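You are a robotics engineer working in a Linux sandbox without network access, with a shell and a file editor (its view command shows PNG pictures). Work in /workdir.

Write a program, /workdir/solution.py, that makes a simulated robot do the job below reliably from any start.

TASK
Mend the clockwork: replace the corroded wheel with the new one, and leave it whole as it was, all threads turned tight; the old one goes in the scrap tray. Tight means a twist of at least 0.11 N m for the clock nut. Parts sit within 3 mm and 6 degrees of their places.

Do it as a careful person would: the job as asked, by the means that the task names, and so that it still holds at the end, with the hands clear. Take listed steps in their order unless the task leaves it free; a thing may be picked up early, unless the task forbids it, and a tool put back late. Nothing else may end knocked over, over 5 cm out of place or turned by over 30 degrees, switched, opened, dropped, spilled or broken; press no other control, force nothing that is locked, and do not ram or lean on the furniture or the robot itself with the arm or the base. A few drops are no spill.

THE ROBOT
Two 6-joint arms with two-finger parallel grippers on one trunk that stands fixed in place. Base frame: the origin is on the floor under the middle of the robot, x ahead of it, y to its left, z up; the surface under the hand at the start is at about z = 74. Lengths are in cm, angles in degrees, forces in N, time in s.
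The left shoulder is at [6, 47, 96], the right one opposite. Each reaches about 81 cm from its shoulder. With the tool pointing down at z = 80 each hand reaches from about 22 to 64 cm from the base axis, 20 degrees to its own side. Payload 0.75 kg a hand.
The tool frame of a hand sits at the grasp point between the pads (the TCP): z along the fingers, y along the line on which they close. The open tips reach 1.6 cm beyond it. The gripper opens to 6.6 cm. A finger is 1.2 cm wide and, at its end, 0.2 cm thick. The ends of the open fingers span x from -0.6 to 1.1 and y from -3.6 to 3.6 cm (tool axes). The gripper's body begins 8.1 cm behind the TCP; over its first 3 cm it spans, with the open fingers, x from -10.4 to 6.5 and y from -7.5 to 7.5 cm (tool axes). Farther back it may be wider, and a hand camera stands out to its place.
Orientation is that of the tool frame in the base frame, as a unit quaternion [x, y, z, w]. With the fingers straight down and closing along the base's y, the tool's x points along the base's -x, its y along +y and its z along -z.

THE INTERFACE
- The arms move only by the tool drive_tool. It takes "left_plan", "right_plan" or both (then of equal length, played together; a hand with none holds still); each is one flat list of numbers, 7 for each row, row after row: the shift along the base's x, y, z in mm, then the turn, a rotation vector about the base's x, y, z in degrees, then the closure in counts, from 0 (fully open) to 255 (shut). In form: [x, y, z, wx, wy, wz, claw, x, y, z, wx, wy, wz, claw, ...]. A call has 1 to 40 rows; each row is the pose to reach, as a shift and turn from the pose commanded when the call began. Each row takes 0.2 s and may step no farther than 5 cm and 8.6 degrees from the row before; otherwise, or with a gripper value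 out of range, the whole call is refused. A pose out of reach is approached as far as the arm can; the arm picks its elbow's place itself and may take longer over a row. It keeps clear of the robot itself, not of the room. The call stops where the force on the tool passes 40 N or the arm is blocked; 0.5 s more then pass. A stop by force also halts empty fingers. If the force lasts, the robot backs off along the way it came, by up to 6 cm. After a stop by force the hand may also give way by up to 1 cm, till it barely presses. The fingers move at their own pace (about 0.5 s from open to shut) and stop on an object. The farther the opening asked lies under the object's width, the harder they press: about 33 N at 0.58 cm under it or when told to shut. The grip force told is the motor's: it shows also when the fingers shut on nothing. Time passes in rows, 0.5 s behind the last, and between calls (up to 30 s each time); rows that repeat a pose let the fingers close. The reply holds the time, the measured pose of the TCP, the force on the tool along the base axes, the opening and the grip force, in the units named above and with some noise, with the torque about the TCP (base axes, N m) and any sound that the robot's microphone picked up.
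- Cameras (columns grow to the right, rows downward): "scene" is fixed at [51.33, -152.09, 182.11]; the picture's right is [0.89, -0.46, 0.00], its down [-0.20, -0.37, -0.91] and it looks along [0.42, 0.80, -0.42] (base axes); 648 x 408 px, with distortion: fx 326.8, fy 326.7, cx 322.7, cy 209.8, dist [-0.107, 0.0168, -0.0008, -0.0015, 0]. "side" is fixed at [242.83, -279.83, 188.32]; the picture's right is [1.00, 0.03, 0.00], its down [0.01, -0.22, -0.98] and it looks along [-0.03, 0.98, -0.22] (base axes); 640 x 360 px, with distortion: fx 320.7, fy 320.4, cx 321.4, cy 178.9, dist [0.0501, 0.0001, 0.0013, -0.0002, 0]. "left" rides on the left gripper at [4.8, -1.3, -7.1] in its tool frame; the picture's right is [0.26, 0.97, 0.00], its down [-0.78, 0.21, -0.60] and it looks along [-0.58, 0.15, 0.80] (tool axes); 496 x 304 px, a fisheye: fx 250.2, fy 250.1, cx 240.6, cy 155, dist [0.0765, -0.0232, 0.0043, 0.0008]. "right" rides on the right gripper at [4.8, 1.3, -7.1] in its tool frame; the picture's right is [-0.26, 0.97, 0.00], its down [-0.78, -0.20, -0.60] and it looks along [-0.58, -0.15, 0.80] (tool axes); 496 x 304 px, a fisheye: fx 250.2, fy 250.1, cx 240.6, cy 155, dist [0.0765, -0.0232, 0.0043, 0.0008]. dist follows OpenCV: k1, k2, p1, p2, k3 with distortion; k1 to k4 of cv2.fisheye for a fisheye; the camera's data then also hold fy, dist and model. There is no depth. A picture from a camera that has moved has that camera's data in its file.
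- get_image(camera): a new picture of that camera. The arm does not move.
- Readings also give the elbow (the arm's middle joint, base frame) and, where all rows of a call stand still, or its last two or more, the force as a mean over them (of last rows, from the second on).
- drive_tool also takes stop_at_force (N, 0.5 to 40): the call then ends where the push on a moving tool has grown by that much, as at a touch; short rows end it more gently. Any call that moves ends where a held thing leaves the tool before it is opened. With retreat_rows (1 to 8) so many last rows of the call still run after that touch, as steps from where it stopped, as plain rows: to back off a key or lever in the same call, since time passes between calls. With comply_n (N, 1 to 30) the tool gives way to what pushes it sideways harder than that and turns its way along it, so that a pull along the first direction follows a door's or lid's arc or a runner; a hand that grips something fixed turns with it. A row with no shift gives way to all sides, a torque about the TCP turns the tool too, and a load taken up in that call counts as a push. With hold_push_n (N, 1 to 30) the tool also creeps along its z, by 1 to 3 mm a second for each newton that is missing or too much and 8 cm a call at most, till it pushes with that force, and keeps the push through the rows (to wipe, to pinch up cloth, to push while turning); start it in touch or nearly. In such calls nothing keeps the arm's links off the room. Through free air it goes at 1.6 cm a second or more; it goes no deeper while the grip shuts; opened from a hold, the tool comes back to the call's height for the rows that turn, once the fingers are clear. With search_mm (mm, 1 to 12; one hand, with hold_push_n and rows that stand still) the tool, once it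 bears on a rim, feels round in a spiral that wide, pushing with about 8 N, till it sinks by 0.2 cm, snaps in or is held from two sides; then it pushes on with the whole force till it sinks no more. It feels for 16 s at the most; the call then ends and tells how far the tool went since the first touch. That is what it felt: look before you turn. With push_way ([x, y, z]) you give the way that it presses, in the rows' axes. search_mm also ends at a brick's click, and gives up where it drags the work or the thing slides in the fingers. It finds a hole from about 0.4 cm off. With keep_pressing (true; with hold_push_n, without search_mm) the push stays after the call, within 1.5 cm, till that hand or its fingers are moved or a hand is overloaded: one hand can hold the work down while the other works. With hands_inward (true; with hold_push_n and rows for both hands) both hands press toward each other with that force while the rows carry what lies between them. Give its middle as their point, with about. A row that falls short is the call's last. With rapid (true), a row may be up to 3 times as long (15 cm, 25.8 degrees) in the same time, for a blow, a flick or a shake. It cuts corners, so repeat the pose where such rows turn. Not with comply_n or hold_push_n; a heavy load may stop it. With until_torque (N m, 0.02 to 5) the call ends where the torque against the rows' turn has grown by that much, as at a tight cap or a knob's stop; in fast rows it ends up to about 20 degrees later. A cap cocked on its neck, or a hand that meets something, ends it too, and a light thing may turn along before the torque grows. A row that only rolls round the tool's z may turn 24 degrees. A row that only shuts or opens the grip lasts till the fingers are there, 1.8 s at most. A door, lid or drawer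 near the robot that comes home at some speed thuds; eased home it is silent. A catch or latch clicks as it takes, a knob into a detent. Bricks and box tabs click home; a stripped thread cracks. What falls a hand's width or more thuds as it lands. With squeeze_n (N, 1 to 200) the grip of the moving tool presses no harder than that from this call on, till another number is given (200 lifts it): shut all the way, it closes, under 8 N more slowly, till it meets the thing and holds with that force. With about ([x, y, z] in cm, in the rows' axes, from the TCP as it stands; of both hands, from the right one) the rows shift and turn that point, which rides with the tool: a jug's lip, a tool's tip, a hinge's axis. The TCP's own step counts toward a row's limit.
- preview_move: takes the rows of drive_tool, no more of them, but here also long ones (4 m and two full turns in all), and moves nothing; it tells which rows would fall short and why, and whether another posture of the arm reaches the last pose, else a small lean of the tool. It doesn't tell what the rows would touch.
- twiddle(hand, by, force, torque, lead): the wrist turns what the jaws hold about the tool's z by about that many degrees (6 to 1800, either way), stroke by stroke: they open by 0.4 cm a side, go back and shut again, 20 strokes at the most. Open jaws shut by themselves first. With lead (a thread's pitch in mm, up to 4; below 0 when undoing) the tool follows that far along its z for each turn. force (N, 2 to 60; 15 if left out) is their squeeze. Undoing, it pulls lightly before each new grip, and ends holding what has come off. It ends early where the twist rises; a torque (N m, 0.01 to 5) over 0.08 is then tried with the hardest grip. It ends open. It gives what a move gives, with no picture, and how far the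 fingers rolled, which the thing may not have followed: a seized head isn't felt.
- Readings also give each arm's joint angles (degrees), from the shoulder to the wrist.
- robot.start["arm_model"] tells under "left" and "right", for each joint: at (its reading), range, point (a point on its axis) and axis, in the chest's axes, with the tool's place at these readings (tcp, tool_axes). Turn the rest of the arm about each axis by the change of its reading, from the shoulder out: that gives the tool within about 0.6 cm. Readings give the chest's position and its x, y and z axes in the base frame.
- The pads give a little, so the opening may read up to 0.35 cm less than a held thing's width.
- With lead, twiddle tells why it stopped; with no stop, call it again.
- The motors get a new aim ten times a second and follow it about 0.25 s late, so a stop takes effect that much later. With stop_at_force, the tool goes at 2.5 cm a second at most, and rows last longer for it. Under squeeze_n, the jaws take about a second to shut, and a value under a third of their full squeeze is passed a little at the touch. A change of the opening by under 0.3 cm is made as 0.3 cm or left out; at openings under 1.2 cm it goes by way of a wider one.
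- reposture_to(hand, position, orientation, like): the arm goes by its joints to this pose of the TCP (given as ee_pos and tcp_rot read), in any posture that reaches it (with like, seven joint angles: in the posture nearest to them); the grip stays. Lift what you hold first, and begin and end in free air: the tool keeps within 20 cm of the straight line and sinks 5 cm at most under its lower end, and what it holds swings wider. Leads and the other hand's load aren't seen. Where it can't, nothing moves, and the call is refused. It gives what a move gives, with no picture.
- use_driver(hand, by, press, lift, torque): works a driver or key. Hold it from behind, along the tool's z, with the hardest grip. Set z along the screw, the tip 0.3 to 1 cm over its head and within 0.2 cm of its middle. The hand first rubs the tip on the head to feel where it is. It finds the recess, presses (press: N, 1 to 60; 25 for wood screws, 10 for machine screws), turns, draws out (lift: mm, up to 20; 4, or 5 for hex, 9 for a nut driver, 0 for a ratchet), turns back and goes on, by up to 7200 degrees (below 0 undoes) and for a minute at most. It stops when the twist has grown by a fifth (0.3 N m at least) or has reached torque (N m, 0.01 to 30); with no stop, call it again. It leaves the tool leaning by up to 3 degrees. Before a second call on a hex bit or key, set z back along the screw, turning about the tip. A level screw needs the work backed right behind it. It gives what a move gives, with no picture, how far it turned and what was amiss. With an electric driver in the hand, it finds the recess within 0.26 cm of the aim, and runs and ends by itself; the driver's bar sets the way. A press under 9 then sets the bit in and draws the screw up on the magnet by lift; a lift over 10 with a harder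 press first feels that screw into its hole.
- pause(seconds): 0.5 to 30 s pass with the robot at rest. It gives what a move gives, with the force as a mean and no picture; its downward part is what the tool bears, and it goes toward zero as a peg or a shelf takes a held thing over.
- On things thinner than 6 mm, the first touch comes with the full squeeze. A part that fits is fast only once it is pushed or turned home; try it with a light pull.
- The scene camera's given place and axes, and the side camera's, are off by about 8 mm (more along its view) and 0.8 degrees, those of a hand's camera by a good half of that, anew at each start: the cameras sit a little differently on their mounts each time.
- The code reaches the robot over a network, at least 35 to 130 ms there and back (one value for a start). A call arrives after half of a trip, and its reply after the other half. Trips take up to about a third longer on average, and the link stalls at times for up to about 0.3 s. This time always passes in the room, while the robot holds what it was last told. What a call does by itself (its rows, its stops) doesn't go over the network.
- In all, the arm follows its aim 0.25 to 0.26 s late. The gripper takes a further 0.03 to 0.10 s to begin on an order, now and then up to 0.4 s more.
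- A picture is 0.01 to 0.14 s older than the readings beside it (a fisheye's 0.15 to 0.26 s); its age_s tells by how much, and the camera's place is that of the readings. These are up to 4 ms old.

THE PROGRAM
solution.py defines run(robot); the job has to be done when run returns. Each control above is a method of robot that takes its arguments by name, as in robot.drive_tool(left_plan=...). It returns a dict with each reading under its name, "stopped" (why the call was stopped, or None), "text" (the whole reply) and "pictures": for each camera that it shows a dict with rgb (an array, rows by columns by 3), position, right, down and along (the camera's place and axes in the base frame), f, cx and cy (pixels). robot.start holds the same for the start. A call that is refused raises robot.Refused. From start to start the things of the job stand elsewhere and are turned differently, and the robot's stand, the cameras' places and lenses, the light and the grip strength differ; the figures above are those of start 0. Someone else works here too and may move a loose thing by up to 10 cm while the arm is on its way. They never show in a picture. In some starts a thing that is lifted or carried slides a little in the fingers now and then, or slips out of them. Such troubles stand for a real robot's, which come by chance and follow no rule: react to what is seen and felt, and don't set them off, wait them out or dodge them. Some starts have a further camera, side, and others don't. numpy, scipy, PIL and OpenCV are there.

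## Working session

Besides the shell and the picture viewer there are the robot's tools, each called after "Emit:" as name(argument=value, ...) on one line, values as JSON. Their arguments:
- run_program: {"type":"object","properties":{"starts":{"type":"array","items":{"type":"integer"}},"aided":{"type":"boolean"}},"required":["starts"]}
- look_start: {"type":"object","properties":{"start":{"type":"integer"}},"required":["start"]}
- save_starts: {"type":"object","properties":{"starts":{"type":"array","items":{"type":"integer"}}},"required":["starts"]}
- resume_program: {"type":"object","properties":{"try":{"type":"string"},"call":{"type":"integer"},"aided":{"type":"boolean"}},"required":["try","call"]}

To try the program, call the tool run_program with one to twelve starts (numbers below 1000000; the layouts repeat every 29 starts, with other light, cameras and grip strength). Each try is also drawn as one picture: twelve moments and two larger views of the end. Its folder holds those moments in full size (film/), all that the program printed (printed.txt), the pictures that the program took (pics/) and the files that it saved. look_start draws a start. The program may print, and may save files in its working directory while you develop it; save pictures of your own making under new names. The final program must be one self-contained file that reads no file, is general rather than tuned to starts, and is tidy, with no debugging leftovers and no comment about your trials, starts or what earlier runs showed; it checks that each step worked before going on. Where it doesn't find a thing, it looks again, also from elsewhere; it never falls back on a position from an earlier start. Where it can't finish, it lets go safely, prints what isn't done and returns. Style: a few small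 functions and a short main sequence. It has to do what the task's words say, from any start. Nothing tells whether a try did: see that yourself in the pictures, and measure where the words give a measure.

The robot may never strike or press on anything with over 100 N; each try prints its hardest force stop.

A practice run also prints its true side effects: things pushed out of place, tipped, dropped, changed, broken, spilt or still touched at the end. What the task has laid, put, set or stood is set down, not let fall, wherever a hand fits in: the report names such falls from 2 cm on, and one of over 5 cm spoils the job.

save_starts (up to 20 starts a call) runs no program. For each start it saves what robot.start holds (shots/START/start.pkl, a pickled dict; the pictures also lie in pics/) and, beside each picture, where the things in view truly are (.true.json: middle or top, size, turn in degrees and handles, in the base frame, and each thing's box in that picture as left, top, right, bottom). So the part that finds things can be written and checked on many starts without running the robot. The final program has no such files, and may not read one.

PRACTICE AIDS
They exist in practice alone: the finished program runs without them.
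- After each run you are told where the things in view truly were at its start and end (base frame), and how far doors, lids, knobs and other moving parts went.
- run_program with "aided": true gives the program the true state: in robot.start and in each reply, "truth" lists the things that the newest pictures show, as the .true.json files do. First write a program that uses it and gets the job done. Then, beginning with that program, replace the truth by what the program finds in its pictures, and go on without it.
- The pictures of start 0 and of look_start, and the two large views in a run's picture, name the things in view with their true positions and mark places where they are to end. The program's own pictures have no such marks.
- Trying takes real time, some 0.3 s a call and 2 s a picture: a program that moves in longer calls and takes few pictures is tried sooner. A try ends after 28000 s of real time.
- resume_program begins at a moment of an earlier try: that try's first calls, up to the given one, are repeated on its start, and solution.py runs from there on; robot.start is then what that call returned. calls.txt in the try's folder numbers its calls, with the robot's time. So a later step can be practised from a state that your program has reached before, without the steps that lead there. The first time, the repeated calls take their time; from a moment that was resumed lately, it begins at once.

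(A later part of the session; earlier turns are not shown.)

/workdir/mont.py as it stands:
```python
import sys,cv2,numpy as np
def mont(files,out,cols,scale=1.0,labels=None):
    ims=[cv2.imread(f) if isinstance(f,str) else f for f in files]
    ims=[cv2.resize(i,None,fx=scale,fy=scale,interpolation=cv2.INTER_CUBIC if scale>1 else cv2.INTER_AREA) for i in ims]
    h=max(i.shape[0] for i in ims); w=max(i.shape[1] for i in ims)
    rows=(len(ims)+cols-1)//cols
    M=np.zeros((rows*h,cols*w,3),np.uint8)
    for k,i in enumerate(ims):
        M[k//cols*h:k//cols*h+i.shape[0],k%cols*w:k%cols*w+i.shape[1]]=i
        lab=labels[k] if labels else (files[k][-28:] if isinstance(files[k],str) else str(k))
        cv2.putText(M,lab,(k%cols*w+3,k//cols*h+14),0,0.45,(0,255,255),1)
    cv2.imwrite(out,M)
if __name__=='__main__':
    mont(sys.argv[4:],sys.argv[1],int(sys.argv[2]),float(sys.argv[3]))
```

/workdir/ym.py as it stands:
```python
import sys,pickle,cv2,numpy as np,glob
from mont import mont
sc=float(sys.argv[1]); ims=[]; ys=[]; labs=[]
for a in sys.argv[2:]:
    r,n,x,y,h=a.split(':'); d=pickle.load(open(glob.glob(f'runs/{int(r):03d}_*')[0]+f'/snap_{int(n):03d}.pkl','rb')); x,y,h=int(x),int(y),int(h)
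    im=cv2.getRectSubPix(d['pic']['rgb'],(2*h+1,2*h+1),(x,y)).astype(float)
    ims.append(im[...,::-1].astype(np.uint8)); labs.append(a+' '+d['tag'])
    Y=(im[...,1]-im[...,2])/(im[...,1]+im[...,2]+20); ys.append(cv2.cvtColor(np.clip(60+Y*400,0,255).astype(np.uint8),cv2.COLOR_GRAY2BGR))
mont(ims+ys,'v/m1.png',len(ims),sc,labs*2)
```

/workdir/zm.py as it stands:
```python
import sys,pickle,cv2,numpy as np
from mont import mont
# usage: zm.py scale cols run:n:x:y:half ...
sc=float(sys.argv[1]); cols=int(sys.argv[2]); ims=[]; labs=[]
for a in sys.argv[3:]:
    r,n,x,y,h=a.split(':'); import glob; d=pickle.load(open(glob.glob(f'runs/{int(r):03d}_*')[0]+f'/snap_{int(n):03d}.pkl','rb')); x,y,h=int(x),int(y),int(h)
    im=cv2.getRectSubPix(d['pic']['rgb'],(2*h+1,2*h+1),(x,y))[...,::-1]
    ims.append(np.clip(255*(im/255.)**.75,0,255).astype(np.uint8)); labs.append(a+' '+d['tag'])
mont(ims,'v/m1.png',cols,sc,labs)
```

```bash
cd /workdir && cat src/e_table.py src/f_bench.py dev.py solution.py dv.py t6.py
```

```text
# ---------------------------------------------------------------- the table
# Places on the table are complex numbers here, x + iy.

CELLS = np.arange(10, 85)[:, None] + 1j * np.arange(-75, 76)
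TURNS = np.exp(1j * np.radians(np.arange(0, 360, 15)))
BODY = np.array([x + 1j * y for x in (-6.5, -2, 2, 6, 10.4) for y in (-7.5, 0, 7.5)])   # the gripper from above


def spot_of(pose):
    return pose[0, 3] + 1j * pose[1, 3]


def points_at(spots, z=TABLE):
    return np.stack(np.broadcast_arrays(np.real(spots), np.imag(spots), z), -1)


def cells_in(pose, x, y):
    return (abs(apply(inv(pose), points_at(CELLS))[..., :2]) < (x, y)).all(-1)


def wood_cells(view, clock):
    """The cells that show the colour of the table round the clock."""
    pixels = view.pixels(points_at(CELLS))
    red, green, blue = np.moveaxis(cv2.GaussianBlur(view.colours(pixels), (0, 0), 0.6), -1, 0)
    warmth, shown = (red - blue) / (red + blue + 20), view.shows(pixels)
    away = CELLS - spot_of(clock)
    sample = shown & (abs(abs(away) - 23) < 7) & (abs(away.real) < 13)
    if sample.sum() < 30:
        return np.zeros_like(shown)
    return shown & (warmth > np.median(warmth[sample]) - 0.065) & (green < 1.5 * np.median(green[sample]))


def distance_to(cells, spots):
    """How far places are from a set of cells (below zero inside it)."""
    field = distance_transform_edt(~cells) - distance_transform_edt(cells)
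    spots = spots - CELLS[0, 0]
    return map_coordinates(field, [spots.real, spots.imag], order=1, mode='nearest') - 0.5


class Table:
    """Where the table is bare, and where the loose things lie or are to be put."""

    def __init__(self, clock):
        self.clock, self.places = clock, {}
        self.wood = np.zeros(CELLS.shape, bool)

    def standing(self):
        """The cells behind the clock that are neither bare nor the tray: things stand there."""
        tray = cells_in(self.places[TRAY], 8, 7) if TRAY in self.places else False
        return ~(self.wood | tray) & (CELLS.real > self.clock[0, 3] + 12)

    def apart(self, spots, but):
        """How far places are from the clock and from the loose things other than those named."""
        gaps = [distance_to(cells_in(self.clock, 11.5, 11.5), spots)]
        for part, pose in self.places.items():
            if part not in but:
                gaps += [abs(spots - complex(*apply(pose, (x, 0, 0))[:2])) - part.radius
                         for x in np.linspace(0, part.blade, 3)]
        return np.min(gaps, 0)

    def awkwardness(self, arm, part, spots):
        """For each place and turn of a part, how badly a hand gets at it."""
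        grasp = arm.grasp(part) @ DOWN
        tcp, ahead = spots[:, None] + TURNS * spot_of(grasp), TURNS * np.exp(1j * np.radians(heading(grasp)))
        tall = self.standing() | (abs(CELLS - spot_of(self.clock)) < 9) | (CELLS.real < 18)
        room = distance_to(tall, tcp[..., None] + ahead[:, None] * BODY).min(-1)
        outward = tcp - complex(*arm.shoulder[:2])
        roll = np.degrees(abs(np.angle(ahead / outward)))
        lean = arm.lean(points_at(tcp, TABLE + 3)) + arm.lean(points_at(spots, TABLE + 4))[:, None]
        cramped = np.maximum(0, 1.5 - room) + np.maximum(0, 27 - tcp.real) + np.maximum(0, 27 - abs(outward))
        return 10 * cramped + lean * (0.5 + roll / 30) + roll / 60 + 100 * (roll > 140)

    def facing(self, arm, part, pose):
        """A round part's pose, turned the way in which a hand gets at it best."""
        best = self.awkwardness(arm, part, np.array([spot_of(pose)]))[0].argmin()
        return shift(*pose[:3, 3]) @ turn(z=np.degrees(np.angle(TURNS[best])))

    def free_place(self, part, arms):
        """The best bare place for a part within the reach of these arms."""
        spots = CELLS[self.wood & (CELLS.real < self.clock[0, 3] + 14)]
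        body = spots[:, None, None] + TURNS[:, None] * np.linspace(0, part.blade, 3)
        gap = np.minimum(self.apart(body, [part]), distance_to(self.standing(), body)) - part.radius
        gap = np.minimum(gap, distance_to(~self.wood, body) - min(part.radius, 4.5)).min(-1)
        spots, gap = spots[gap.max(1) > 0.5], gap[gap.max(1) > 0.5]
        if not len(spots):
            raise Trouble(f'there is no room for the {part.name}')
        cost = 6 * np.maximum(0, 2.8 - gap) + 0.1 * abs(spots - spot_of(self.clock))[:, None]
        cost += 0.3 * np.maximum(0, spots.real - self.clock[0, 3] - 3)[:, None]
        for arm in arms:
            awkward = self.awkwardness(arm, part, spots)
            cost += awkward.min(1, keepdims=True) if part.marks is None else awkward
        where, way = np.unravel_index(cost.argmin(), cost.shape)
        return flat(points_at(spots[where]), np.degrees(np.angle(TURNS[way])))
# ---------------------------------------------------------------- the work

# Places of the tool for measuring an arm against the clock: ahead, to the left and up from it, and turned by.
FAR_VIEWS = ((-10, 0, 26, 0), (-17, 0, 19, 0), (-12, 10, 22, -35), (-12, -10, 22, 35))
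NEAR_VIEWS = ((-3, 0, 20, -70), (-3, 0, 20, 70), (-3, 0, 20, 0))
MIDDLE = shift(z=9)


def unshaded(outline, eye, radius, z):
    """The part of an outline that a level disc about the z axis does not hide from the eye."""
    points = outline[:, :3]
    crossing = points + (eye - points) * (z - points[:, 2:]) / (eye[2] - points[:, 2:])
    return outline[norm(crossing[:, :2], axis=1) > radius]


def levelled(clock):
    return flat(apply(clock @ MIDDLE, (0, 0, 0)), heading(clock))


class Bench:
    """The two arms and all that is known of the table."""

    def __init__(self, robot):
        self.arms = [Arm(robot, 'left'), Arm(robot, 'right')]
        self.clock, self.dial = None, shift(z=8.8)
        self.sightings = []

    def rest(self, arm):
        arm.move(arm.reachable(flat((30, 35 * arm.side)) @ shift(z=28) @ DOWN))

    def clock_outline(self, view):
        if self.dial is None:
            return PLATE
        eye = apply(inv(self.clock), view.eye[:3, 3])
        plate = unshaded(unshaded(PLATE, eye, 8.3, 9.7), eye, 8.3, 8.8)
        return np.vstack([plate, moved(np.vstack([DIAL.outline, DIAL.marks]), self.dial)])

    def find_clock(self, arm):
        """Look for the dial from above, then for how the clock is turned."""
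        face = moved(DIAL.outline, self.dial)
        for place in ((36, 4), (36, -12), (28, -4), (44, 16), (44, -24)):
            arm.move(arm.reachable(flat(np.multiply(place, (1, arm.side))) @ shift(z=30) @ DOWN))
            view = arm.look()
            clock, score = search(view, face[::4], flat(view.tool[:3, 3] + (8, 0, 0)), 22, 0.5)
            if score < 0.6:
                continue
            clock, _ = fit([(view, face)], clock, clock @ MIDDLE, (2, 2, 2, 3, 3, 0.01), (10, 8, 5, 3, 2))
            marks = np.vstack([PLATE[:120:3], moved(DIAL.marks, self.dial)])
            clock, score = search(view, marks, clock, 0, 0.2, range(360))
            if score > 0.5:
                self.clock = levelled(clock)
                return
        raise Trouble('the clock was not found')

    def calibrate(self, arm, viewpoints):
        """Look at the clock from several places; fit its place and all joint offsets to what is seen."""
        for ahead, left, up, yaw in viewpoints:
            middle = self.clock[:3, 3]
            short = max(0, norm((middle - arm.shoulder)[:2]) - 58)
            lean = np.degrees(np.arctan2(short, up))
            arm.move(arm.reachable(flat(middle, arm.outward(middle)) @ shift(ahead - short, left, up)
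                                   @ turn(y=-lean) @ turn(z=yaw) @ DOWN))
            view = arm.look()
            outline = self.clock_outline(view)
            clock, _ = search(view, outline[::5], self.clock, 6, 0.4, (-6, -3, 0, 3, 6))
            clock, share = fit([(view, outline)], clock, clock @ MIDDLE, (2, 2, 2, 4, 4, 4), (10, 8, 5, 3, 2, 2))
            if share > 0.5:
                self.sightings.append((arm, arm.angles(), arm.reading(), inv(view.tool) @ clock @ MIDDLE))
                self.adjust()
        if sum(sighting[0] is arm for sighting in self.sightings) < 2:
            raise Trouble(f'the {arm.name} hand does not see the clock')

    def adjust(self):
        def misses(guess):
            middle, offsets = flat(guess, guess[2]) @ MIDDLE, dict(zip(self.arms, guess[3:].reshape(2, 6)))
            errors = [twist(middle, arm.corrected(angles, reading, offsets[arm]) @ seen)
                      for arm, angles, reading, seen in self.sightings]
            return np.r_[np.ravel(np.divide(errors, (0.07, 0.07, 0.07, 0.25, 0.25, 0.2))), guess[3:] / 2]

        guess = np.r_[self.clock[:2, 3], heading(self.clock), self.arms[0].offsets, self.arms[1].offsets]
        guess = least_squares(misses, guess, loss='soft_l1').x
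        self.clock = flat(guess, guess[2])
        self.arms[0].offsets, self.arms[1].offsets = guess[3:].reshape(2, 6)

    def measure_arms(self):
        """Calibrate both arms on the clock and give the work to the one that reaches it better."""
        for arm in self.arms:
            if not (arm.measure_mount() or arm.move(shift(x=6) @ arm.pose()) and arm.measure_mount()):
                raise Trouble(f'the {arm.name} camera does not show its fingers')
            self.rest(arm)
        self.find_clock(self.arms[0])
        for arm in self.arms:
            self.calibrate(arm, FAR_VIEWS)
            self.rest(arm)
        self.worker, self.helper = sorted(self.arms[::-1], key=lambda arm: max(58, norm((self.clock[:3, 3] - arm.shoulder)[:2])))
        self.calibrate(self.worker, NEAR_VIEWS)
        self.rest(self.worker)

    def survey(self):
        views = []
        for arm in self.arms:
            for x, y in ((45, 33), (28, 14), (28, 35)):
                arm.move(arm.reachable(flat((x, y * arm.side)) @ shift(z=28) @ DOWN))
                views.append(arm.look())
        return views
"""development harness: records pictures, fits, states"""
import sys,pickle,glob,time,copy,numpy as np,cv2
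import job
from job import *
np.set_printoptions(suppress=True,linewidth=200,precision=2)
class Proxy:
    def __init__(s,robot): s.r=robot; s.start=robot.start; s.n=0; s.truth={}; s.Refused=robot.Refused; s.clock=robot.start['clock']; s.calls=0; s.last=robot.start; s.note(robot.start)
    def note(s,rep):
        for t in rep.get('truth') or []:
            if 'centre' in t: s.truth[t['name']]=t
    def __getattr__(s,k):
        f=getattr(s.r,k)
        def g(**kw):
            rep=f(**kw); s.calls+=1; s.clock=rep.get('clock',s.clock)
            if k=='get_image': s.truth={}; s.note(rep)
            else:
                s.last=rep
                x=[l for l in rep['text'].split('\n') if not l.startswith(('left_','right_','chest','head','clock','truth')) and 'joints allow' not in l and 'stops so far' not in l]
                if x: print('   >>',k,' | '.join(x)[:500])
            return rep
        return g
P=[None]; B=[None]
def caller(n=2):
    f=sys._getframe(n); out=[]
    while f and len(out)<3:
        if f.f_code.co_filename.endswith('job.py'): out.append(f.f_code.co_name)
        f=f.f_back
    return '<'.join(out)
def tru(name):
    t=P[0].truth.get(name)
    return t and f"{t['centre']} yaw {t['yaw']+90:.0f} tilt {t['tilt']} z {t['foot_top_z']}"
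def install():
    look,fit0,search0,servo0,pic0=Arm.look,job.fit,job.search,Arm.servo,Arm.picture
    def picture(a):
        p=pic0(a); n=P[0].n; P[0].n+=1; p['n']=n
        ok,png=cv2.imencode('.png',p['rgb'])
        d=dict(pic={k:v for k,v in p.items() if k!='rgb'},png=png,cam=a.name,tag=caller(),tool=a.pose(),mount=a.mount,width=a.read('gripper_width'),truth=P[0].truth,angles=a.angles(),reading=a.reading(),t=P[0].clock,
               clock=B[0].clock,dial=getattr(B[0],'dial',None),load=a.load and a.load.name,held=getattr(a,'held',None))
        pickle.dump(d,open(f'snap_{n:03d}.pkl','wb')); return p
    def fit(sights,pose,about,*a,**k):
        T,sh=fit0(sights,pose,about,*a,**k); c=inv(pose)@about; n=sights[0][0].lens.get('n')
        print(f'  [{n}] fit {caller()} share {sh:.2f} at',T[:3,3],f'yaw {heading(T):.1f} tilt {np.degrees(np.arccos(min(1,abs(T[2,2])))):.1f} moved',twist(pose@c,T@c))
        pickle.dump((caller(),n,sights[0][1],pose,T,sights[0][0].hidden.astype(bool).tobytes() and np.packbits(sights[0][0].hidden)),open('fits.pkl','ab'))
        return T,sh
    def search(view,outline,pose,*a,**k):
        T,sc=search0(view,outline,pose,*a,**k)
        print(f"  [{view.lens.get('n')}] search {caller()} score {sc:.2f} at",T[:3,3],f'yaw {heading(T):.0f}'); return T,sc
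    def servo(a,goal,*r,**k):
        n=P[0].calls; ok=servo0(a,goal,*r,**k); pt=shift(*k.get('point',r[2] if len(r)>2 else (0,0,0)))
        print(f'    servo {caller()} {P[0].calls-n} calls ok {ok} err',twist(a.pose()@pt,goal@pt)); return ok
    Arm.picture,job.fit,job.search,Arm.servo=picture,fit,search,servo
def save(b,name):
    a=b.arms[0]; 
    for x in b.arms: x.robot=None
    reps=[x.reply for x in b.arms]
    for x in b.arms: x.reply={k:v for k,v in x.reply.items() if k!='pictures'}
    key=f"{P[0].last['clock']}_{P[0].last['left_ee_pos']}_{P[0].last['right_ee_pos']}".replace(' ','')
    pickle.dump((name,key,b),open(f'state_{name}.pkl','wb'))
    for x in b.arms: x.robot=P[0]
    print(f'=== STATE {name} t={P[0].last["clock"]} calls {P[0].calls}')
def begin(robot):
    install(); P[0]=p=Proxy(robot)
    if 'arm_model' in robot.start and robot.start['clock']==0:
        B[0]=Bench(p); return B[0],None
    s=robot.start; key=f"{s['clock']}_{s['left_ee_pos']}_{s['right_ee_pos']}".replace(' ','')
    for f in sorted(glob.glob('/workdir/runs/*/state_*.pkl'))[::-1]:
        try: name,k,b=pickle.load(open(f,'rb'))
        except Exception: continue
        if k==key:
            print('resumed',f)
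            for x in b.arms: x.robot=p; x.reply=s
            B[0]=b; return b,name
    raise RuntimeError('no state '+key)
def load(f):
    d=pickle.load(open(f,'rb')); d['pic']['rgb']=cv2.imdecode(d['png'],1); return d
def view_of(d):
    v=View(d['pic'],d['tool'],d['mount'])
    for sg in (1,-1): v.hide(apply(v.tool,finger_hull(d['width'],sg)))
    return v
PARTS={p.name:p for p in vars(job).values() if isinstance(p,Part)}
def part_named(n): return PARTS[n]
Part.__reduce__=lambda s:(part_named,(s.name,))
import sys,time; sys.path.insert(0,'/workdir')
from dev import *
import io,contextlib
def run(robot):
    b,_=begin(robot); t0=time.time()
    with open('log.txt','w') as f, contextlib.redirect_stdout(f):
        b.measure_arms()
        b.survey(); save(b,'survey')
        a=b.worker; p=b.clock[:3,3]+polar(25,a.outward(b.clock[:3,3])+180); p[0]=max(p[0],30)
        a.move(a.reachable(flat(p,0)@shift(z=22)@DOWN)); a.move(a.reachable(flat(p,0)@shift(z=10)@DOWN))
        m=a.mount; a.measure_mount()
    R=np.array([twist(b.clock@MIDDLE,arm.corrected(angles,reading,arm.offsets)@seen) for arm,angles,reading,seen in b.sightings])
    print(a.name,len(R),'rms',np.sqrt((R**2).mean(0)),'mount change',twist(m,a.mount))
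"""dv.py RUN cols scale n...  draws the fits of those pictures (n or n:k for k-th fit)"""
import sys,pickle,glob
from dev import *
from mont import mont
def fits(run):
    out=[]
    try:
        with open(f'{run}/fits.pkl','rb') as f:
            while True: out.append(pickle.load(f))
    except (EOFError,FileNotFoundError): pass
    return out
def draw(v,outline,T,im,sc,col=(0,0,255),hid=None):
    _,px,_=v.trace(outline,T)
    ok=v.shows(px) if hid is None else ~hid[np.clip(px[:,1].round().astype(int),0,303),np.clip(px[:,0].round().astype(int),0,495)]
    for p,o in zip(px,ok):
        if o: cv2.circle(im,tuple(int(x) for x in ((p+.5)*sc-.5)*16),int(10+3*sc),col,-1,cv2.LINE_AA,4)
def runof(r): return r if '/' in r else (glob.glob(f'/workdir/runs/{int(r.split("_")[0]):03d}_start{r.split("_")[1]}') if '_' in r else glob.glob(f'/workdir/runs/{int(r):03d}_*'))[0]
if __name__=='__main__':
    run=runof(sys.argv[1]); cols=int(sys.argv[2]); sc=float(sys.argv[3]); F=fits(run); ims=[]; labs=[]; crop='c' in sys.argv; plain='p' in sys.argv
    for a in sys.argv[4:]:
        if a in 'cp': continue
        for n in (range(int(a.split('-')[0]),int(a.split('-')[1])+1) if '-' in a else [int(a)]):
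            d=load(f'{run}/snap_{n:03d}.pkl'); v=view_of(d); im=cv2.resize(d['pic']['rgb'][...,::-1],None,fx=sc,fy=sc,interpolation=cv2.INTER_CUBIC)
            last={}
            for f in F:
                if f[1]==n and 'mount' not in f[0]: last[f[0]]=f
            if not plain:
              for f,col in zip(last.values(),((0,0,255),(255,0,255),(0,255,0),(255,255,0))): draw(v,f[2],f[4],im,sc,col,np.unpackbits(f[5]).reshape(304,496)>0)
            if crop: im=im[:int(220*sc),int(130*sc):int(350*sc)]
            ims.append(im); labs.append(f"{n} {d['tag'].split('<',1)[-1]}")
    mont(ims,'/workdir/v/m1.png',cols,1,labs)
from dev import *
from mont import mont
ims=[]; labs=[]
class R: pass
X,Y=np.meshgrid(np.arange(75,15,-1/4),np.arange(55,-65,-1/4),indexing='ij'); G=np.stack([X,Y,0*X+74],-1)
def px(p): return (int((55-p[1])*4),int((75-p[0])*4))
for run in sys.argv[1:]:
    ds=[load(f) for f in sorted(glob.glob(run+'/snap*'))[:40]]; tr={}
    for d in ds: tr.update(d['truth'])
    ds=[d for d in ds if 'survey' in d['tag']]; C=ds[0]['clock']; t=Table(C); t0=time.time()
    r=R(); r.start=pickle.load(open(f"shots/{int(run.split('start')[1])%29}/start.pkl",'rb')); arms=[Arm(r,'left'),Arm(r,'right')]
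    w,h=sorted(arms[::-1],key=lambda arm:max(58,norm((C[:3,3]-arm.shoulder)[:2])))
    for d in ds: t.wood|=wood_cells(view_of(d),C)
    t.places[TRAY]=flat(tr['scrap tray']['centre'],tr['scrap tray']['yaw']); t.places[NEW_WHEEL]=flat(tr['new wheel']['centre'])
    for p,aa in ((DIAL,[w]),(OLD_WHEEL,arms),(MINUTE_HAND,[w]),(HOUR_HAND,[w]),(NUT,[w])): t.places[p]=t.free_place(p,aa)
    t.places[NEW_WHEEL]=t.facing(min(arms,key=lambda a:norm((t.places[NEW_WHEEL][:3,3]-a.shoulder)[:2])),NEW_WHEEL,t.places[NEW_WHEEL])
    t.places[TRAY]=t.places[TRAY]; 
    im=np.zeros(CELLS.shape+(3,),np.uint8); im[t.wood]=(90,120,150); im[t.standing()]=(200,200,200); im[cells_in(C,11,11)]=(80,80,80)
    im=np.ascontiguousarray(im[np.round(X).astype(int)-10,np.round(Y).astype(int)+75]); s=''
    for p,T in t.places.items():
        cv2.circle(im,px(T[:3,3]),int(p.radius*4),(0,255,255)); cv2.line(im,px(T[:3,3]),px(apply(T,(p.blade,0,0))),(255,0,0),2)
        for a in ([w] if p not in(OLD_WHEEL,NEW_WHEEL,TRAY) else arms if p is OLD_WHEEL else [min(arms,key=lambda a:norm((T[:3,3]-a.shoulder)[:2]))]):
            T2=T if p.marks is not None else t.facing(a,p,T); g=T2@a.grasp(p)@DOWN
            cv2.polylines(im,[np.array([px(apply(g,(x,y,0))) for x,y in((-6.5,-7.5),(10.4,-7.5),(10.4,7.5),(-6.5,7.5))])],True,(0,0,255) if a is w else (0,255,0))
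            k=int(round(heading(T2)/15))%24; s+=f' {p.name[:4]} {t.awkwardness(a,p,np.array([spot_of(T)]))[0,k]:.0f}'+(f'/{a.lean(g[:3,3]):.0f}°' if a.lean(g[:3,3]) else '')
    print(run[5:],w.name,s,t.places[OLD_WHEEL][:2,3],round(time.time()-t0,1)); ims.append(im); labs.append(run[5:])
mont(ims,'v/m1.png',4,1,labs)
```

View /workdir/start0/pics/000_scene.png

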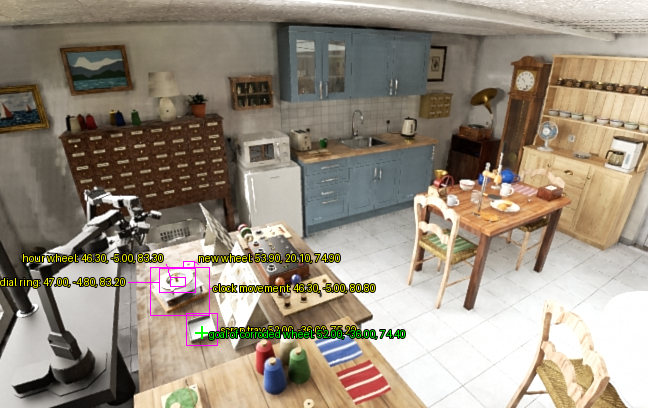

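View /workdir/v/m1.png

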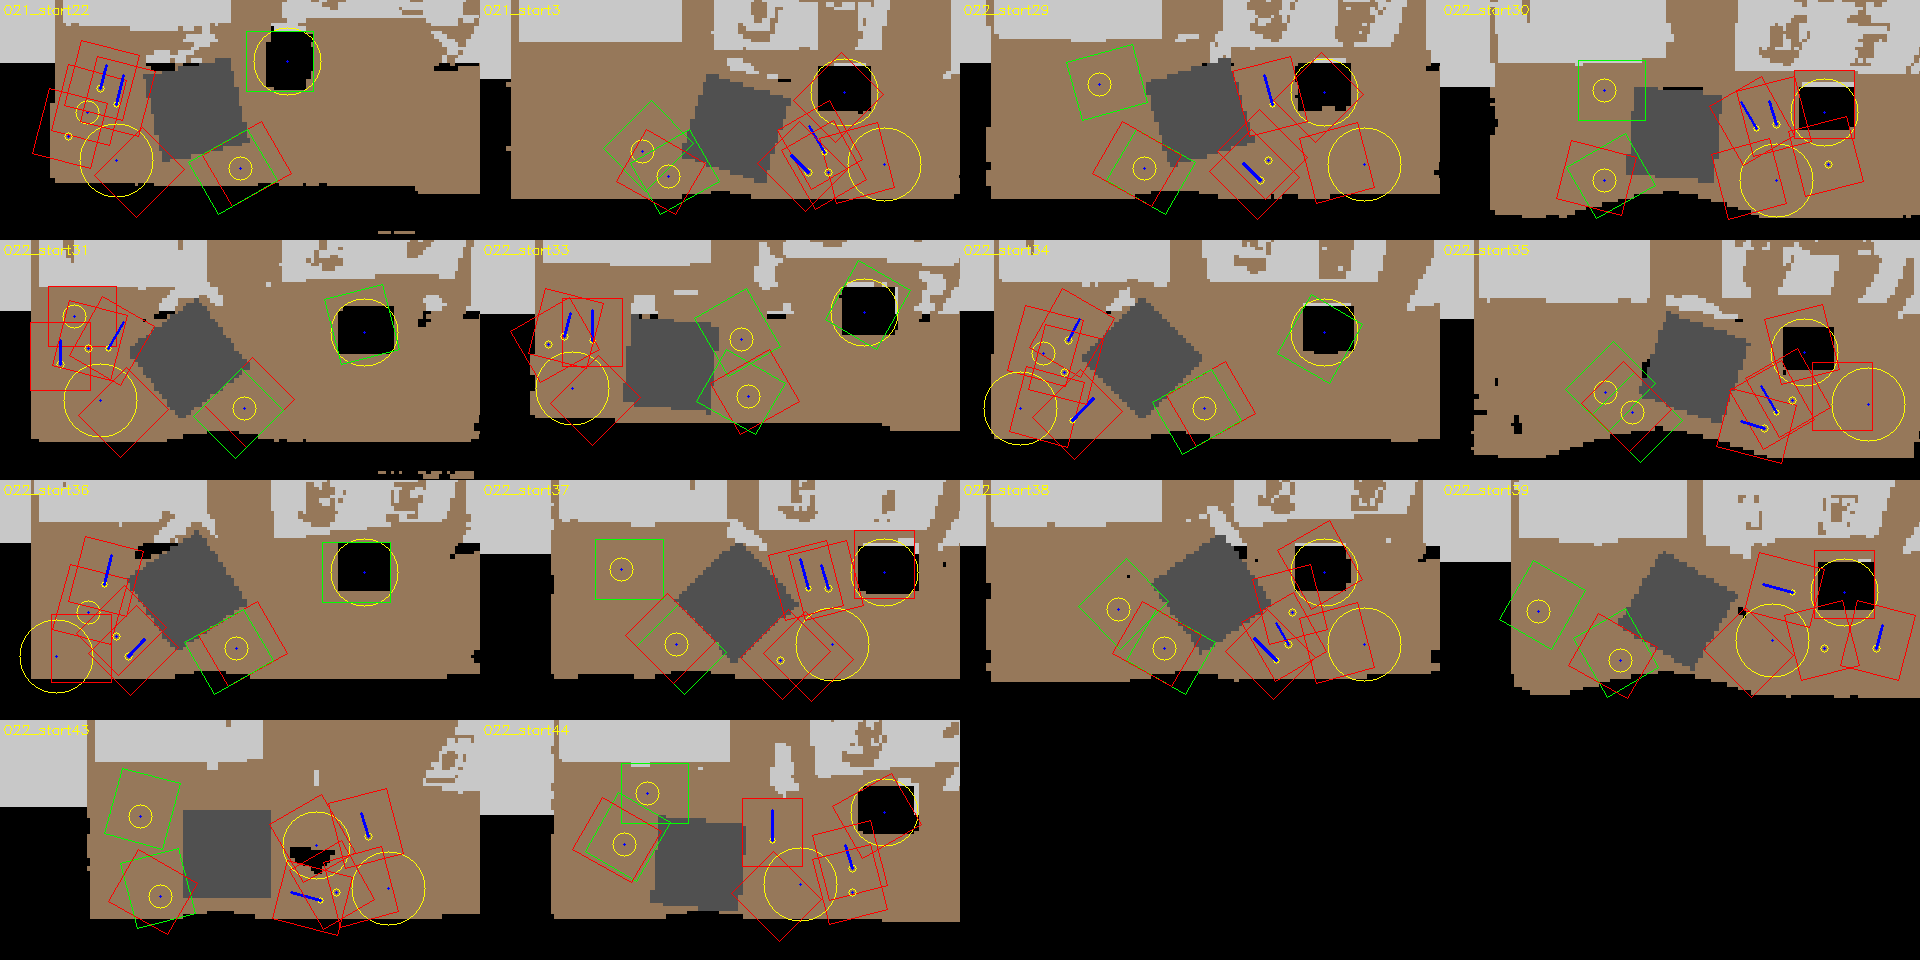

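```bash
cd /workdir && ls; ls runs; cat shots/0/pics/*left*.true.json | head -60; tail -30 runs/022_start44/log.txt
```

```text
__pycache__
an1.py
an2.py
an3.py
arm.py
ba1.pkl
ba1.py
ba2.py
ba3.pkl
ba3.py
ba4.pkl
ba4.py
ba5.py
build.sh
dev.py
dv.py
g1.py
g2.py
g3.py
g4.py
job.py
lay.py
lib0.py
mont.py
old
pics
runs
shots
sm.py
solution.py
src
st1.py
start0
state.pkl
state_dial.pkl
state_dialgrip.pkl
state_dialheld.pkl
state_hands.pkl
state_hour.pkl
state_hw.pkl
state_loose.pkl
state_loose2.pkl
state_minu.pkl
state_nut.pkl
state_oldheld.pkl
state_overold.pkl
summ.py
t1.py
t2.py
t3.py
t4.py
t5.py
t6.py
tab.py
v
vis.py
ym.py
zm.py
003_start3
004_start3
005_start16
005_start3
006_start12
006_start16
006_start3
006_start5
007_start3
008_start3
009_start3
010_start3
011_start3
012_start3
013_start3
014_start3
015_start3
016_start3
017_start3
018_start3
019_start3
020_start3
021_start22
021_start3
022_start29
022_start30
022_start31
022_start33
022_start34
022_start35
022_start36
022_start37
022_start38
022_start39
022_start43
022_start44
{"time_s": 0.0, "things": [{"name": "clock movement", "centre": [46.3, -5.0, 80.8], "size": [22.0, 22.0, 13.6], "yaw": -74.0, "tilt": 0, "foot_top_z": [74.0, 87.6], "box": [53, 15, 223, 181]}, {"name": "hour wheel", "centre": [46.3, -5.0, 83.3], "size": [6.4, 6.5, 3.6], "yaw": -74.0, "tilt": 0, "foot_top_z": [81.5, 85.1], "box": [134, 103, 157, 137]}, {"name": "new wheel", "centre": [53.9, 20.1, 74.9], "size": [5.9, 6.1, 1.7], "yaw": 165.0, "tilt": 0, "foot_top_z": [74.0, 75.7], "box": [265, 159, 301, 188]}, {"name": "dial ring", "centre": [47.0, -4.8, 83.2], "size": [16.0, 17.6, 0.9], "yaw": -74.0, "tilt": 0, "foot_top_z": [82.8, 83.7], "box": [61, 47, 192, 180]}, {"name": "minute hand", "centre": [49.5, -4.1, 85.8], "size": [1.8, 8.4, 1.0],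 "yaw": -74.0, "tilt": 0, "foot_top_z": [85.3, 86.3], "box": [125, 151, 133, 177]}, {"name": "hour hand", "centre": [48.5, -4.3, 84.7], "size": [2.1, 6.8, 1.0], "yaw": -74.0, "tilt": 0, "foot_top_z": [84.2, 85.2], "box": [127, 146, 134, 161]}, {"name": "corroded wheel", "centre": [42.6, -2.9, 81.7], "size": [5.9, 6.1, 1.7], "yaw": -74.0, "tilt": 0, "foot_top_z": [80.8, 82.5], "box": [151, 71, 169, 114]}, {"name": "scrap tray", "top": [52.0, -36.0, 74.4], "size": [12.4, 10.4], "yaw": -90.0}, {"name": "scrap tray", "centre": [52.0, -36.0, 75.2], "size": [13.0, 11.0, 2.4], "yaw": -90.0, "tilt": 0, "foot_top_z": [74.0, 76.4], "box": [-29, 42, 39, 111]}]}  [5] search measure_mount<measure_arms score 0.82 at [ 0.  -0.1  0. ] yaw 180
  [3] fit measure_mount<measure_arms share 0.90 at [-0.06 -0.1   0.24] yaw 179.7 tilt 0.3 moved [-0.09  0.01  0.21  0.13 -0.31 -0.28]
  [6] search find_clock<measure_arms score 1.00 at [40.47  2.11 74.  ] yaw 0
  [6] fit find_clock<measure_arms share 0.81 at [40.72  2.85 74.16] yaw -0.1 tilt 4.4 moved [-0.1   0.15  0.13  3.74 -2.26  0.  ]
  [6] search find_clock<measure_arms score 0.96 at [40.72  2.85 74.16] yaw -5
  [7] search calibrate<measure_arms score 0.85 at [39.97  2.66 74.  ] yaw -8
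  [7] fit calibrate<measure_arms share 0.87 at [40.52  3.05 73.59] yaw -6.2 tilt 5.5 moved [ 0.13 -0.37 -0.45  4.75 -2.73  1.97]
  [8] search calibrate<measure_arms score 0.77 at [38.91 -0.94 74.  ] yaw -6
  [8] fit calibrate<measure_arms share 0.83 at [38.68 -0.82 74.01] yaw -5.7 tilt 0.6 moved [-0.32  0.16  0.01 -0.22 -0.52  0.15]
  [9] search calibrate<measure_arms score 0.83 at [38.25 -1.11 74.  ] yaw -7
  [9] fit calibrate<measure_arms share 0.82 at [38.36 -1.03 73.99] yaw -7.4 tilt 0.1 moved [ 0.1   0.09 -0.01 -0.08 -0.05 -0.2 ]
  [10] search calibrate<measure_arms score 0.91 at [37.74 -0.88 74.  ] yaw -7
  [10] fit calibrate<measure_arms share 0.89 at [37.94 -0.97 73.85] yaw -7.1 tilt 0.2 moved [ 0.24 -0.08 -0.15 -0.07  0.21  0.15]
  [11] search calibrate<measure_arms score 0.87 at [39.18  0.59 74.  ] yaw -10
  [11] fit calibrate<measure_arms share 0.84 at [39.2   0.61 74.3 ] yaw -8.9 tilt 0.3 moved [ 0.02 -0.03  0.3   0.32 -0.    1.28]
  [12] search calibrate<measure_arms score 0.78 at [39.02  0.16 74.  ] yaw -6
  [12] fit calibrate<measure_arms share 0.81 at [39.    0.04 74.05] yaw -6.1 tilt 0.2 moved [-0.05 -0.14  0.05  0.09 -0.16 -0.19]
  [13] search calibrate<measure_arms score 0.88 at [39.12  0.22 74.  ] yaw -6
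  [13] fit calibrate<measure_arms share 0.90 at [39.16  0.34 73.99] yaw -5.9 tilt 0.4 moved [ 0.01  0.06 -0.01  0.32 -0.22 -0.07]
  [14] search calibrate<measure_arms score 0.85 at [38.99  0.16 74.  ] yaw -6
  [14] fit calibrate<measure_arms share 0.79 at [39.05  0.11 74.05] yaw -5.7 tilt 0.3 moved [ 0.1  -0.08  0.04  0.15  0.31  0.29]
  [15] search calibrate<measure_arms score 0.92 at [39.34  0.06 74.  ] yaw -6
  [15] fit calibrate<measure_arms share 1.00 at [39.11  0.2  74.06] yaw -5.8 tilt 0.3 moved [-0.22  0.09  0.06  0.34  0.09  0.16]
  [16] search calibrate<measure_arms score 0.91 at [39.02  0.59 74.  ] yaw -6
  [16] fit calibrate<measure_arms share 0.93 at [39.06  0.34 74.02] yaw -5.9 tilt 0.1 moved [ 0.04 -0.27  0.02  0.08 -0.05  0.01]
  [17] search calibrate<measure_arms score 0.94 at [39.06  0.25 74.  ] yaw -6
  [17] fit calibrate<measure_arms share 0.98 at [39.19  0.29 73.98] yaw -5.9 tilt 0.1 moved [ 0.1   0.05 -0.02 -0.05 -0.14  0.05]
=== STATE survey t=82.3 calls 54
  [26] search measure_mount score 0.90 at [0. 0. 0.] yaw 180
  [24] fit measure_mount share 0.97 at [ 0.01 -0.01 -0.03] yaw -179.9 tilt 0.1 moved [ 0.02 -0.02 -0.02  0.06  0.1   0.11]
```

```bash
cd /workdir && cat lay.py && python3 lay.py | head -40; cat old/* 2>/dev/null | head -5; ls old; grep -n "def \|hold_push\|stop_at" ym.py zm.py | head -40
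```

```text
import pickle,json,numpy as np,glob
def things(s):
    T={}
    for f in glob.glob(f'/workdir/shots/{s}/pics/*.true.json'):
        for t in json.load(open(f))['things']:
            if 'centre' in t: T[t['name']]=t
    return T
if __name__=='__main__':
  for s in range(29):
    d=pickle.load(open(f'shots/{s}/start.pkl','rb')); T=things(s)
    c=T['clock movement']; g=lambda n:(T[n]['centre'][:2],T[n]['yaw']) if n in T else None
    print(s,c['centre'][:2],c['yaw'],c['foot_top_z'][0],'wheel',g('new wheel'),'tray',g('scrap tray'),'L',np.round(d['left_ee_pos']),'R',np.round(d['right_ee_pos']),np.round(d['chest position'],1))
0 [46.3, -5.0] -74.0 74.0 wheel ([53.9, 20.1], 165.0) tray ([52.0, -36.0], -90.0) L [ 35.   7. 103.] R [ 31. -17. 108.] [ 0. -0. 96.]
1 [41.0, -3.7] -95.0 74.0 wheel ([52.5, 14.0], 88.0) tray None L [ 33.  13. 103.] R [ 26. -13. 109.] [-0.  0. 96.]
2 [45.8, 8.0] -143.0 74.0 wheel ([55.8, 36.3], -13.0) tray ([52.0, -36.0], -90.0) L [ 32.  15. 105.] R [ 33. -13. 103.] [-0.  0. 96.]
3 [43.0, -9.1] -108.0 74.0 wheel ([37.1, 14.3], -37.0) tray ([52.0, -36.0], -90.0) L [ 35.   5. 103.] R [ 32. -27. 110.] [ 0. -0. 96.]
4 [44.1, 7.9] -95.0 74.0 wheel ([50.2, -10.3], 84.0) tray None L [ 33.  14. 103.] R [ 33. -13. 103.] [-0.  0. 96.]
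5 [45.3, 9.9] -44.0 74.0 wheel ([46.8, 34.1], -75.0) tray ([52.0, -36.0], -90.0) L [ 26.  13. 107.] R [ 34.  -9. 103.] [ 0.  0. 96.]
6 [42.8, -8.0] -109.0 74.0 wheel ([37.0, 13.7], 179.0) tray ([47.0, -36.0], -90.0) L [ 35.   4. 103.] R [ 30. -19. 109.] [-0.  0. 96.]
7 [46.9, 8.3] -56.0 74.0 wheel ([42.0, 32.9], -167.0) tray ([52.0, -36.0], -90.0) L [ 36.  21. 103.] R [ 34. -10. 103.] [ 0.  0. 96.]
8 [44.3, -8.8] -47.0 74.0 wheel ([52.7, 19.6], 127.0) tray None L [ 34.  10. 103.] R [ 28. -22. 115.] [-0. -0. 96.]
9 [46.7, -8.8] -146.0 74.0 wheel ([42.6, 15.5], -60.0) tray ([52.0, -36.0], -90.0) L [ 29.   4. 109.] R [ 30. -18. 108.] [-0.  0. 96.]
10 [41.8, -4.5] -121.0 74.0 wheel ([42.1, 30.4], 42.0) tray ([47.0, -46.0], -90.0) L [ 28.   8. 107.] R [ 32. -15. 103.] [ 0.  0. 96.]
11 [41.2, -10.9] -55.0 74.0 wheel ([43.0, 11.4], -27.0) tray ([47.0, -51.0], -90.0) L [ 29.   4. 107.] R [ 38. -34. 111.] [ 0.  0. 96.]
12 [47.6, 6.0] -98.0 74.0 wheel ([55.8, 41.3], 128.0) tray ([57.0, -31.0], -90.0) L [ 35.  24. 103.] R [ 33. -12. 103.] [-0. -0. 96.]
13 [47.4, -9.7] -112.0 74.0 wheel ([56.4, 26.0], -9.0) tray None L [ 34.   9. 103.] R [ 29. -20. 112.] [-0. -0. 96.]
14 [41.1, -1.9] -89.0 74.0 wheel ([50.9, 19.9], -102.0) tray ([43.7, -24.1], -33.0) L [ 27.  10. 107.] R [ 32. -14. 103.] [-0. -0. 96.]
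15 [38.9, 0.6] -96.0 74.0 wheel ([56.7, 13.2], 162.0) tray None L [ 32.  14. 103.] R [ 32. -16. 103.] [ 0. -0. 96.]
16 [43.6, -2.8] -71.0 74.0 wheel ([52.4, 20.5], 108.0) tray ([52.0, -36.0], -90.0) L [ 28.   9. 108.] R [ 30. -19. 110.] [-0. -0. 96.]
17 [46.5, 9.6] -116.0 74.0 wheel ([35.8, 32.6], 149.0) tray ([52.0, -36.0], -90.0) L [ 31.  17. 108.] R [ 34. -10. 103.] [ 0. -0. 96.]
18 [42.7, -14.1] -65.0 74.0 wheel ([39.9, 6.8], 134.0) tray ([47.0, -41.0], -90.0) L [ 35.   3. 103.] R [ 31. -28. 112.] [-0. -0. 96.]
19 [40.5, -9.2] -86.0 74.0 wheel ([40.4, 31.4], 178.0) tray None L [ 35.   5. 103.] R [ 31. -18. 108.] [-0. -0. 96.]
20 [44.7, -12.4] -36.0 74.0 wheel ([44.1, 19.8], 92.0) tray ([52.0, -46.0], -90.0) L [ 35.   3. 103.] R [ 33. -26. 109.] [ 0.  0. 96.]
21 [40.4, 3.3] -62.0 74.0 wheel ([43.2, 30.7], 128.0) tray None L [ 33.  12. 103.] R [ 31. -16. 109.] [-0.  0. 96.]
22 [48.0, 6.4] -76.0 74.0 wheel ([46.8, 33.2], 125.0) tray ([59.6, -16.9], 174.0) L [ 36.  21. 103.] R [ 34. -11. 103.] [ 0. -0. 96.]
23 [48.2, 9.3] -85.0 74.0 wheel ([54.4, 33.5], -20.0) tray ([52.0, -36.0], -90.0) L [ 30.  18. 109.] R [ 33. -11. 103.] [ 0.  0. 96.]
24 [39.0, 0.0] -89.0 74.0 wheel ([38.6, 21.3], 87.0) tray ([42.0, -36.0], -90.0) L [ 27.  11. 108.] R [ 32. -15. 103.] [ 0.  0. 96.]
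25 [39.0, -6.3] -82.0 74.0 wheel ([40.3, 12.5], -164.0) tray ([47.0, -46.0], -90.0) L [ 34.   8. 103.] R [ 31. -28. 112.] [ 0. -0. 96.]
26 [47.0, -5.9] -106.0 74.0 wheel ([53.4, 34.7], -32.0) tray ([57.0, -31.0], -90.0) L [ 28.   8. 107.] R [ 36. -21. 106.] [-0.  0. 96.]
27 [40.6, -10.4] -110.0 74.0 wheel ([34.0, 12.7], -108.0) tray None L [ 28.   6. 105.] R [ 33. -25. 110.] [ 0.  0. 96.]
28 [42.4, 6.5] -110.0 74.0 wheel ([53.5, 33.5], -44.0) tray None L [ 37.  20. 103.] R [ 28.  -8. 107.] [-0. -0. 96.]
import sys,time; sys.path.insert(0,'/workdir')
from arm import *
def run(robot):
    a,C,az=resume(robot,'/workdir/state_dialheld.pkl'); t0=time.time()
    y=tool_yaw(a); d=a.pose()[:2,3]-C[:2,3]
sol_explore.py
```

```bash
cd /workdir && ls runs/019_start3 runs/020_start3 | head -40; cat ym.py; cat runs/019_start3/printed.txt | cut -c1-200 | head -90
```

```text
runs/019_start3:
calls.txt
film
film.png
pics
printed.txt
snap_000.pkl
snap_001.pkl
snap_002.pkl
snap_003.pkl
snap_004.pkl
snap_005.pkl
snap_006.pkl
snap_007.pkl
snap_008.pkl
snap_009.pkl
snap_010.pkl
snap_011.pkl
snap_012.pkl
snap_013.pkl
solution.py

runs/020_start3:
calls.txt
film
film.png
pics
printed.txt
snap_000.pkl
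snap_001.pkl
snap_002.pkl
snap_003.pkl
snap_004.pkl
snap_005.pkl
snap_006.pkl
snap_007.pkl
snap_008.pkl
snap_009.pkl
snap_010.pkl
snap_011.pkl
import sys,pickle,cv2,numpy as np,glob
from mont import mont
sc=float(sys.argv[1]); ims=[]; ys=[]; labs=[]
for a in sys.argv[2:]:
    r,n,x,y,h=a.split(':'); d=pickle.load(open(glob.glob(f'runs/{int(r):03d}_*')[0]+f'/snap_{int(n):03d}.pkl','rb')); x,y,h=int(x),int(y),int(h)
    im=cv2.getRectSubPix(d['pic']['rgb'],(2*h+1,2*h+1),(x,y)).astype(float)
    ims.append(im[...,::-1].astype(np.uint8)); labs.append(a+' '+d['tag'])
    Y=(im[...,1]-im[...,2])/(im[...,1]+im[...,2]+20); ys.append(cv2.cvtColor(np.clip(60+Y*400,0,255).astype(np.uint8),cv2.COLOR_GRAY2BGR))
mont(ims+ys,'v/m1.png',len(ims),sc,labs*2)
roll 26.528086313632315
  servo 1.0/-16/2.2 3.4/3/0.8 1.4/-2/1.0
clock fit 225 0.19 [-0.13  0.15  0.1  -0.15 -0.11  0.1 ]
  servo 3.4/-77/1.0 2.0/-1/0.2 1.0/1/0.5
grip pos [36.61 -6.28 83.9 ] F [-3.0, -1.9, 3.4] T [-0.07, 0.0, 0.11] w 3.11 23.7 q6 -19.7 None t 222.2
     dial ring ([43.6, -9.3, 83.2], -108.0, 0, [82.8, 83.7])
SAVED dialgrip at 223.0
tool [-0.03 -0.01 -0.02 -0.04 -0.72  0.08] [ 0.7  -0.18 -0.07]
 pos [36.58 -6.29 83.88] F [3.3, 4.5, -0.2] T [0.04, 0.2, 0.24] w 3.11 22.9 q6 -19.3 None t 224.0
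     dial ring ([43.6, -9.3, 83.3], -108.0, 1, [82.8, 83.9])
tool [-0.04 -0.01 -0.01 -0.28 -1.17  0.08] [ 1.2  -0.09 -0.08]
 pos [36.57 -6.29 83.88] F [2.5, 3.3, -2.2] T [0.13, 0.16, 0.22] w 3.11 22.7 q6 -18.9 None t 225.1
     dial ring ([43.6, -9.3, 83.4], -108.0, 1, [82.8, 84.0])
tool [-0.05 -0.01 -0.05 -0.67 -1.99  0.15] [ 2.1   0.03 -0.14]
 pos [36.57 -6.29 83.85] F [2.8, 3.6, 0.1] T [-0.02, 0.23, 0.24] w 3.11 23.2 q6 -18.2 None t 226.2
     dial ring ([43.6, -9.3, 83.5], -108.0, 2, [82.7, 84.2])
tool [-0.06 -0.   -0.07 -1.05 -2.82  0.31] [ 3.01  0.14 -0.3 ]
 pos [36.55 -6.29 83.83] F [2.3, 4.6, -0.3] T [0.02, 0.18, 0.21] w 3.11 22.8 q6 -17.4 None t 227.3
     dial ring ([43.6, -9.3, 83.6], -108.0, 3, [82.7, 84.5])
tool [-0.07 -0.01 -0.05 -1.12 -2.73  0.16] [ 2.94  0.23 -0.14]
 pos [36.54 -6.3  83.85] F [3.0, 3.0, -4.6] T [0.11, 0.1, 0.16] w 3.11 23.9 q6 -17.4 None t 228.4
     dial ring ([43.6, -9.3, 83.6], -108.0, 3, [82.7, 84.5])
tool [-0.11 -0.03  0.13 -1.11 -2.72  0.17] [ 2.93  0.23 -0.15]
 pos [36.51 -6.31 84.03] F [0.8, 2.1, -5.9] T [0.11, 0.14, 0.24] w 3.11 22.8 q6 -17.4 None t 229.5
     dial ring ([43.6, -9.3, 83.7], -108.0, 3, [82.7, 84.7])
tool [-0.11  0.    0.36 -1.27 -2.69  0.18] [ 2.95  0.39 -0.17]
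 pos [36.51 -6.28 84.26] F [1.2, 1.2, -6.5] T [0.16, 0.17, 0.25] w 3.11 23.0 q6 -17.5 None t 230.6
     dial ring ([43.6, -9.3, 83.9], -108.0, 3, [82.9, 84.9])
tool [-0.13 -0.01  0.7  -1.27 -2.69  0.36] [ 2.95  0.38 -0.35]
 pos [36.48 -6.29 84.6 ] F [1.5, 1.4, -5.5] T [0.13, 0.13, 0.2] w 3.11 22.3 q6 -17.6 None t 231.6
     dial ring ([43.6, -9.3, 84.2], -108.0, 3, [83.2, 85.2])
tool [-0.15  0.03  1.06 -1.01 -2.64  0.38] [ 2.83  0.15 -0.36]
 pos [36.46 -6.25 84.96] F [1.1, 1.9, -4.8] T [0.07, 0.1, 0.16] w 3.11 23.0 q6 -17.6 None t 232.7
     dial ring ([43.5, -9.4, 84.5], -109.0, 4, [83.3, 85.7])
tool [-0.22  0.09  1.33 -1.01 -2.64  0.39] [ 2.82  0.15 -0.38]
 pos [36.39 -6.19 85.23] F [0.3, 1.3, -5.4] T [0.07, 0.11, 0.14] w 3.11 23.4 q6 -17.6 None t 233.8
     dial ring ([43.4, -9.4, 84.7], -109.0, 5, [83.4, 86.0])
tool [-0.22  0.09  1.61 -1.14 -2.44  0.26] [ 2.67  0.34 -0.24]
 pos [36.4  -6.19 85.51] F [0.8, 2.4, -4.9] T [0.07, 0.12, 0.1] w 3.11 23.0 q6 -17.6 None t 234.9
     dial ring ([43.4, -9.4, 85.0], -110.0, 5, [83.6, 86.3])
SAVED dialheld at 235.8
```

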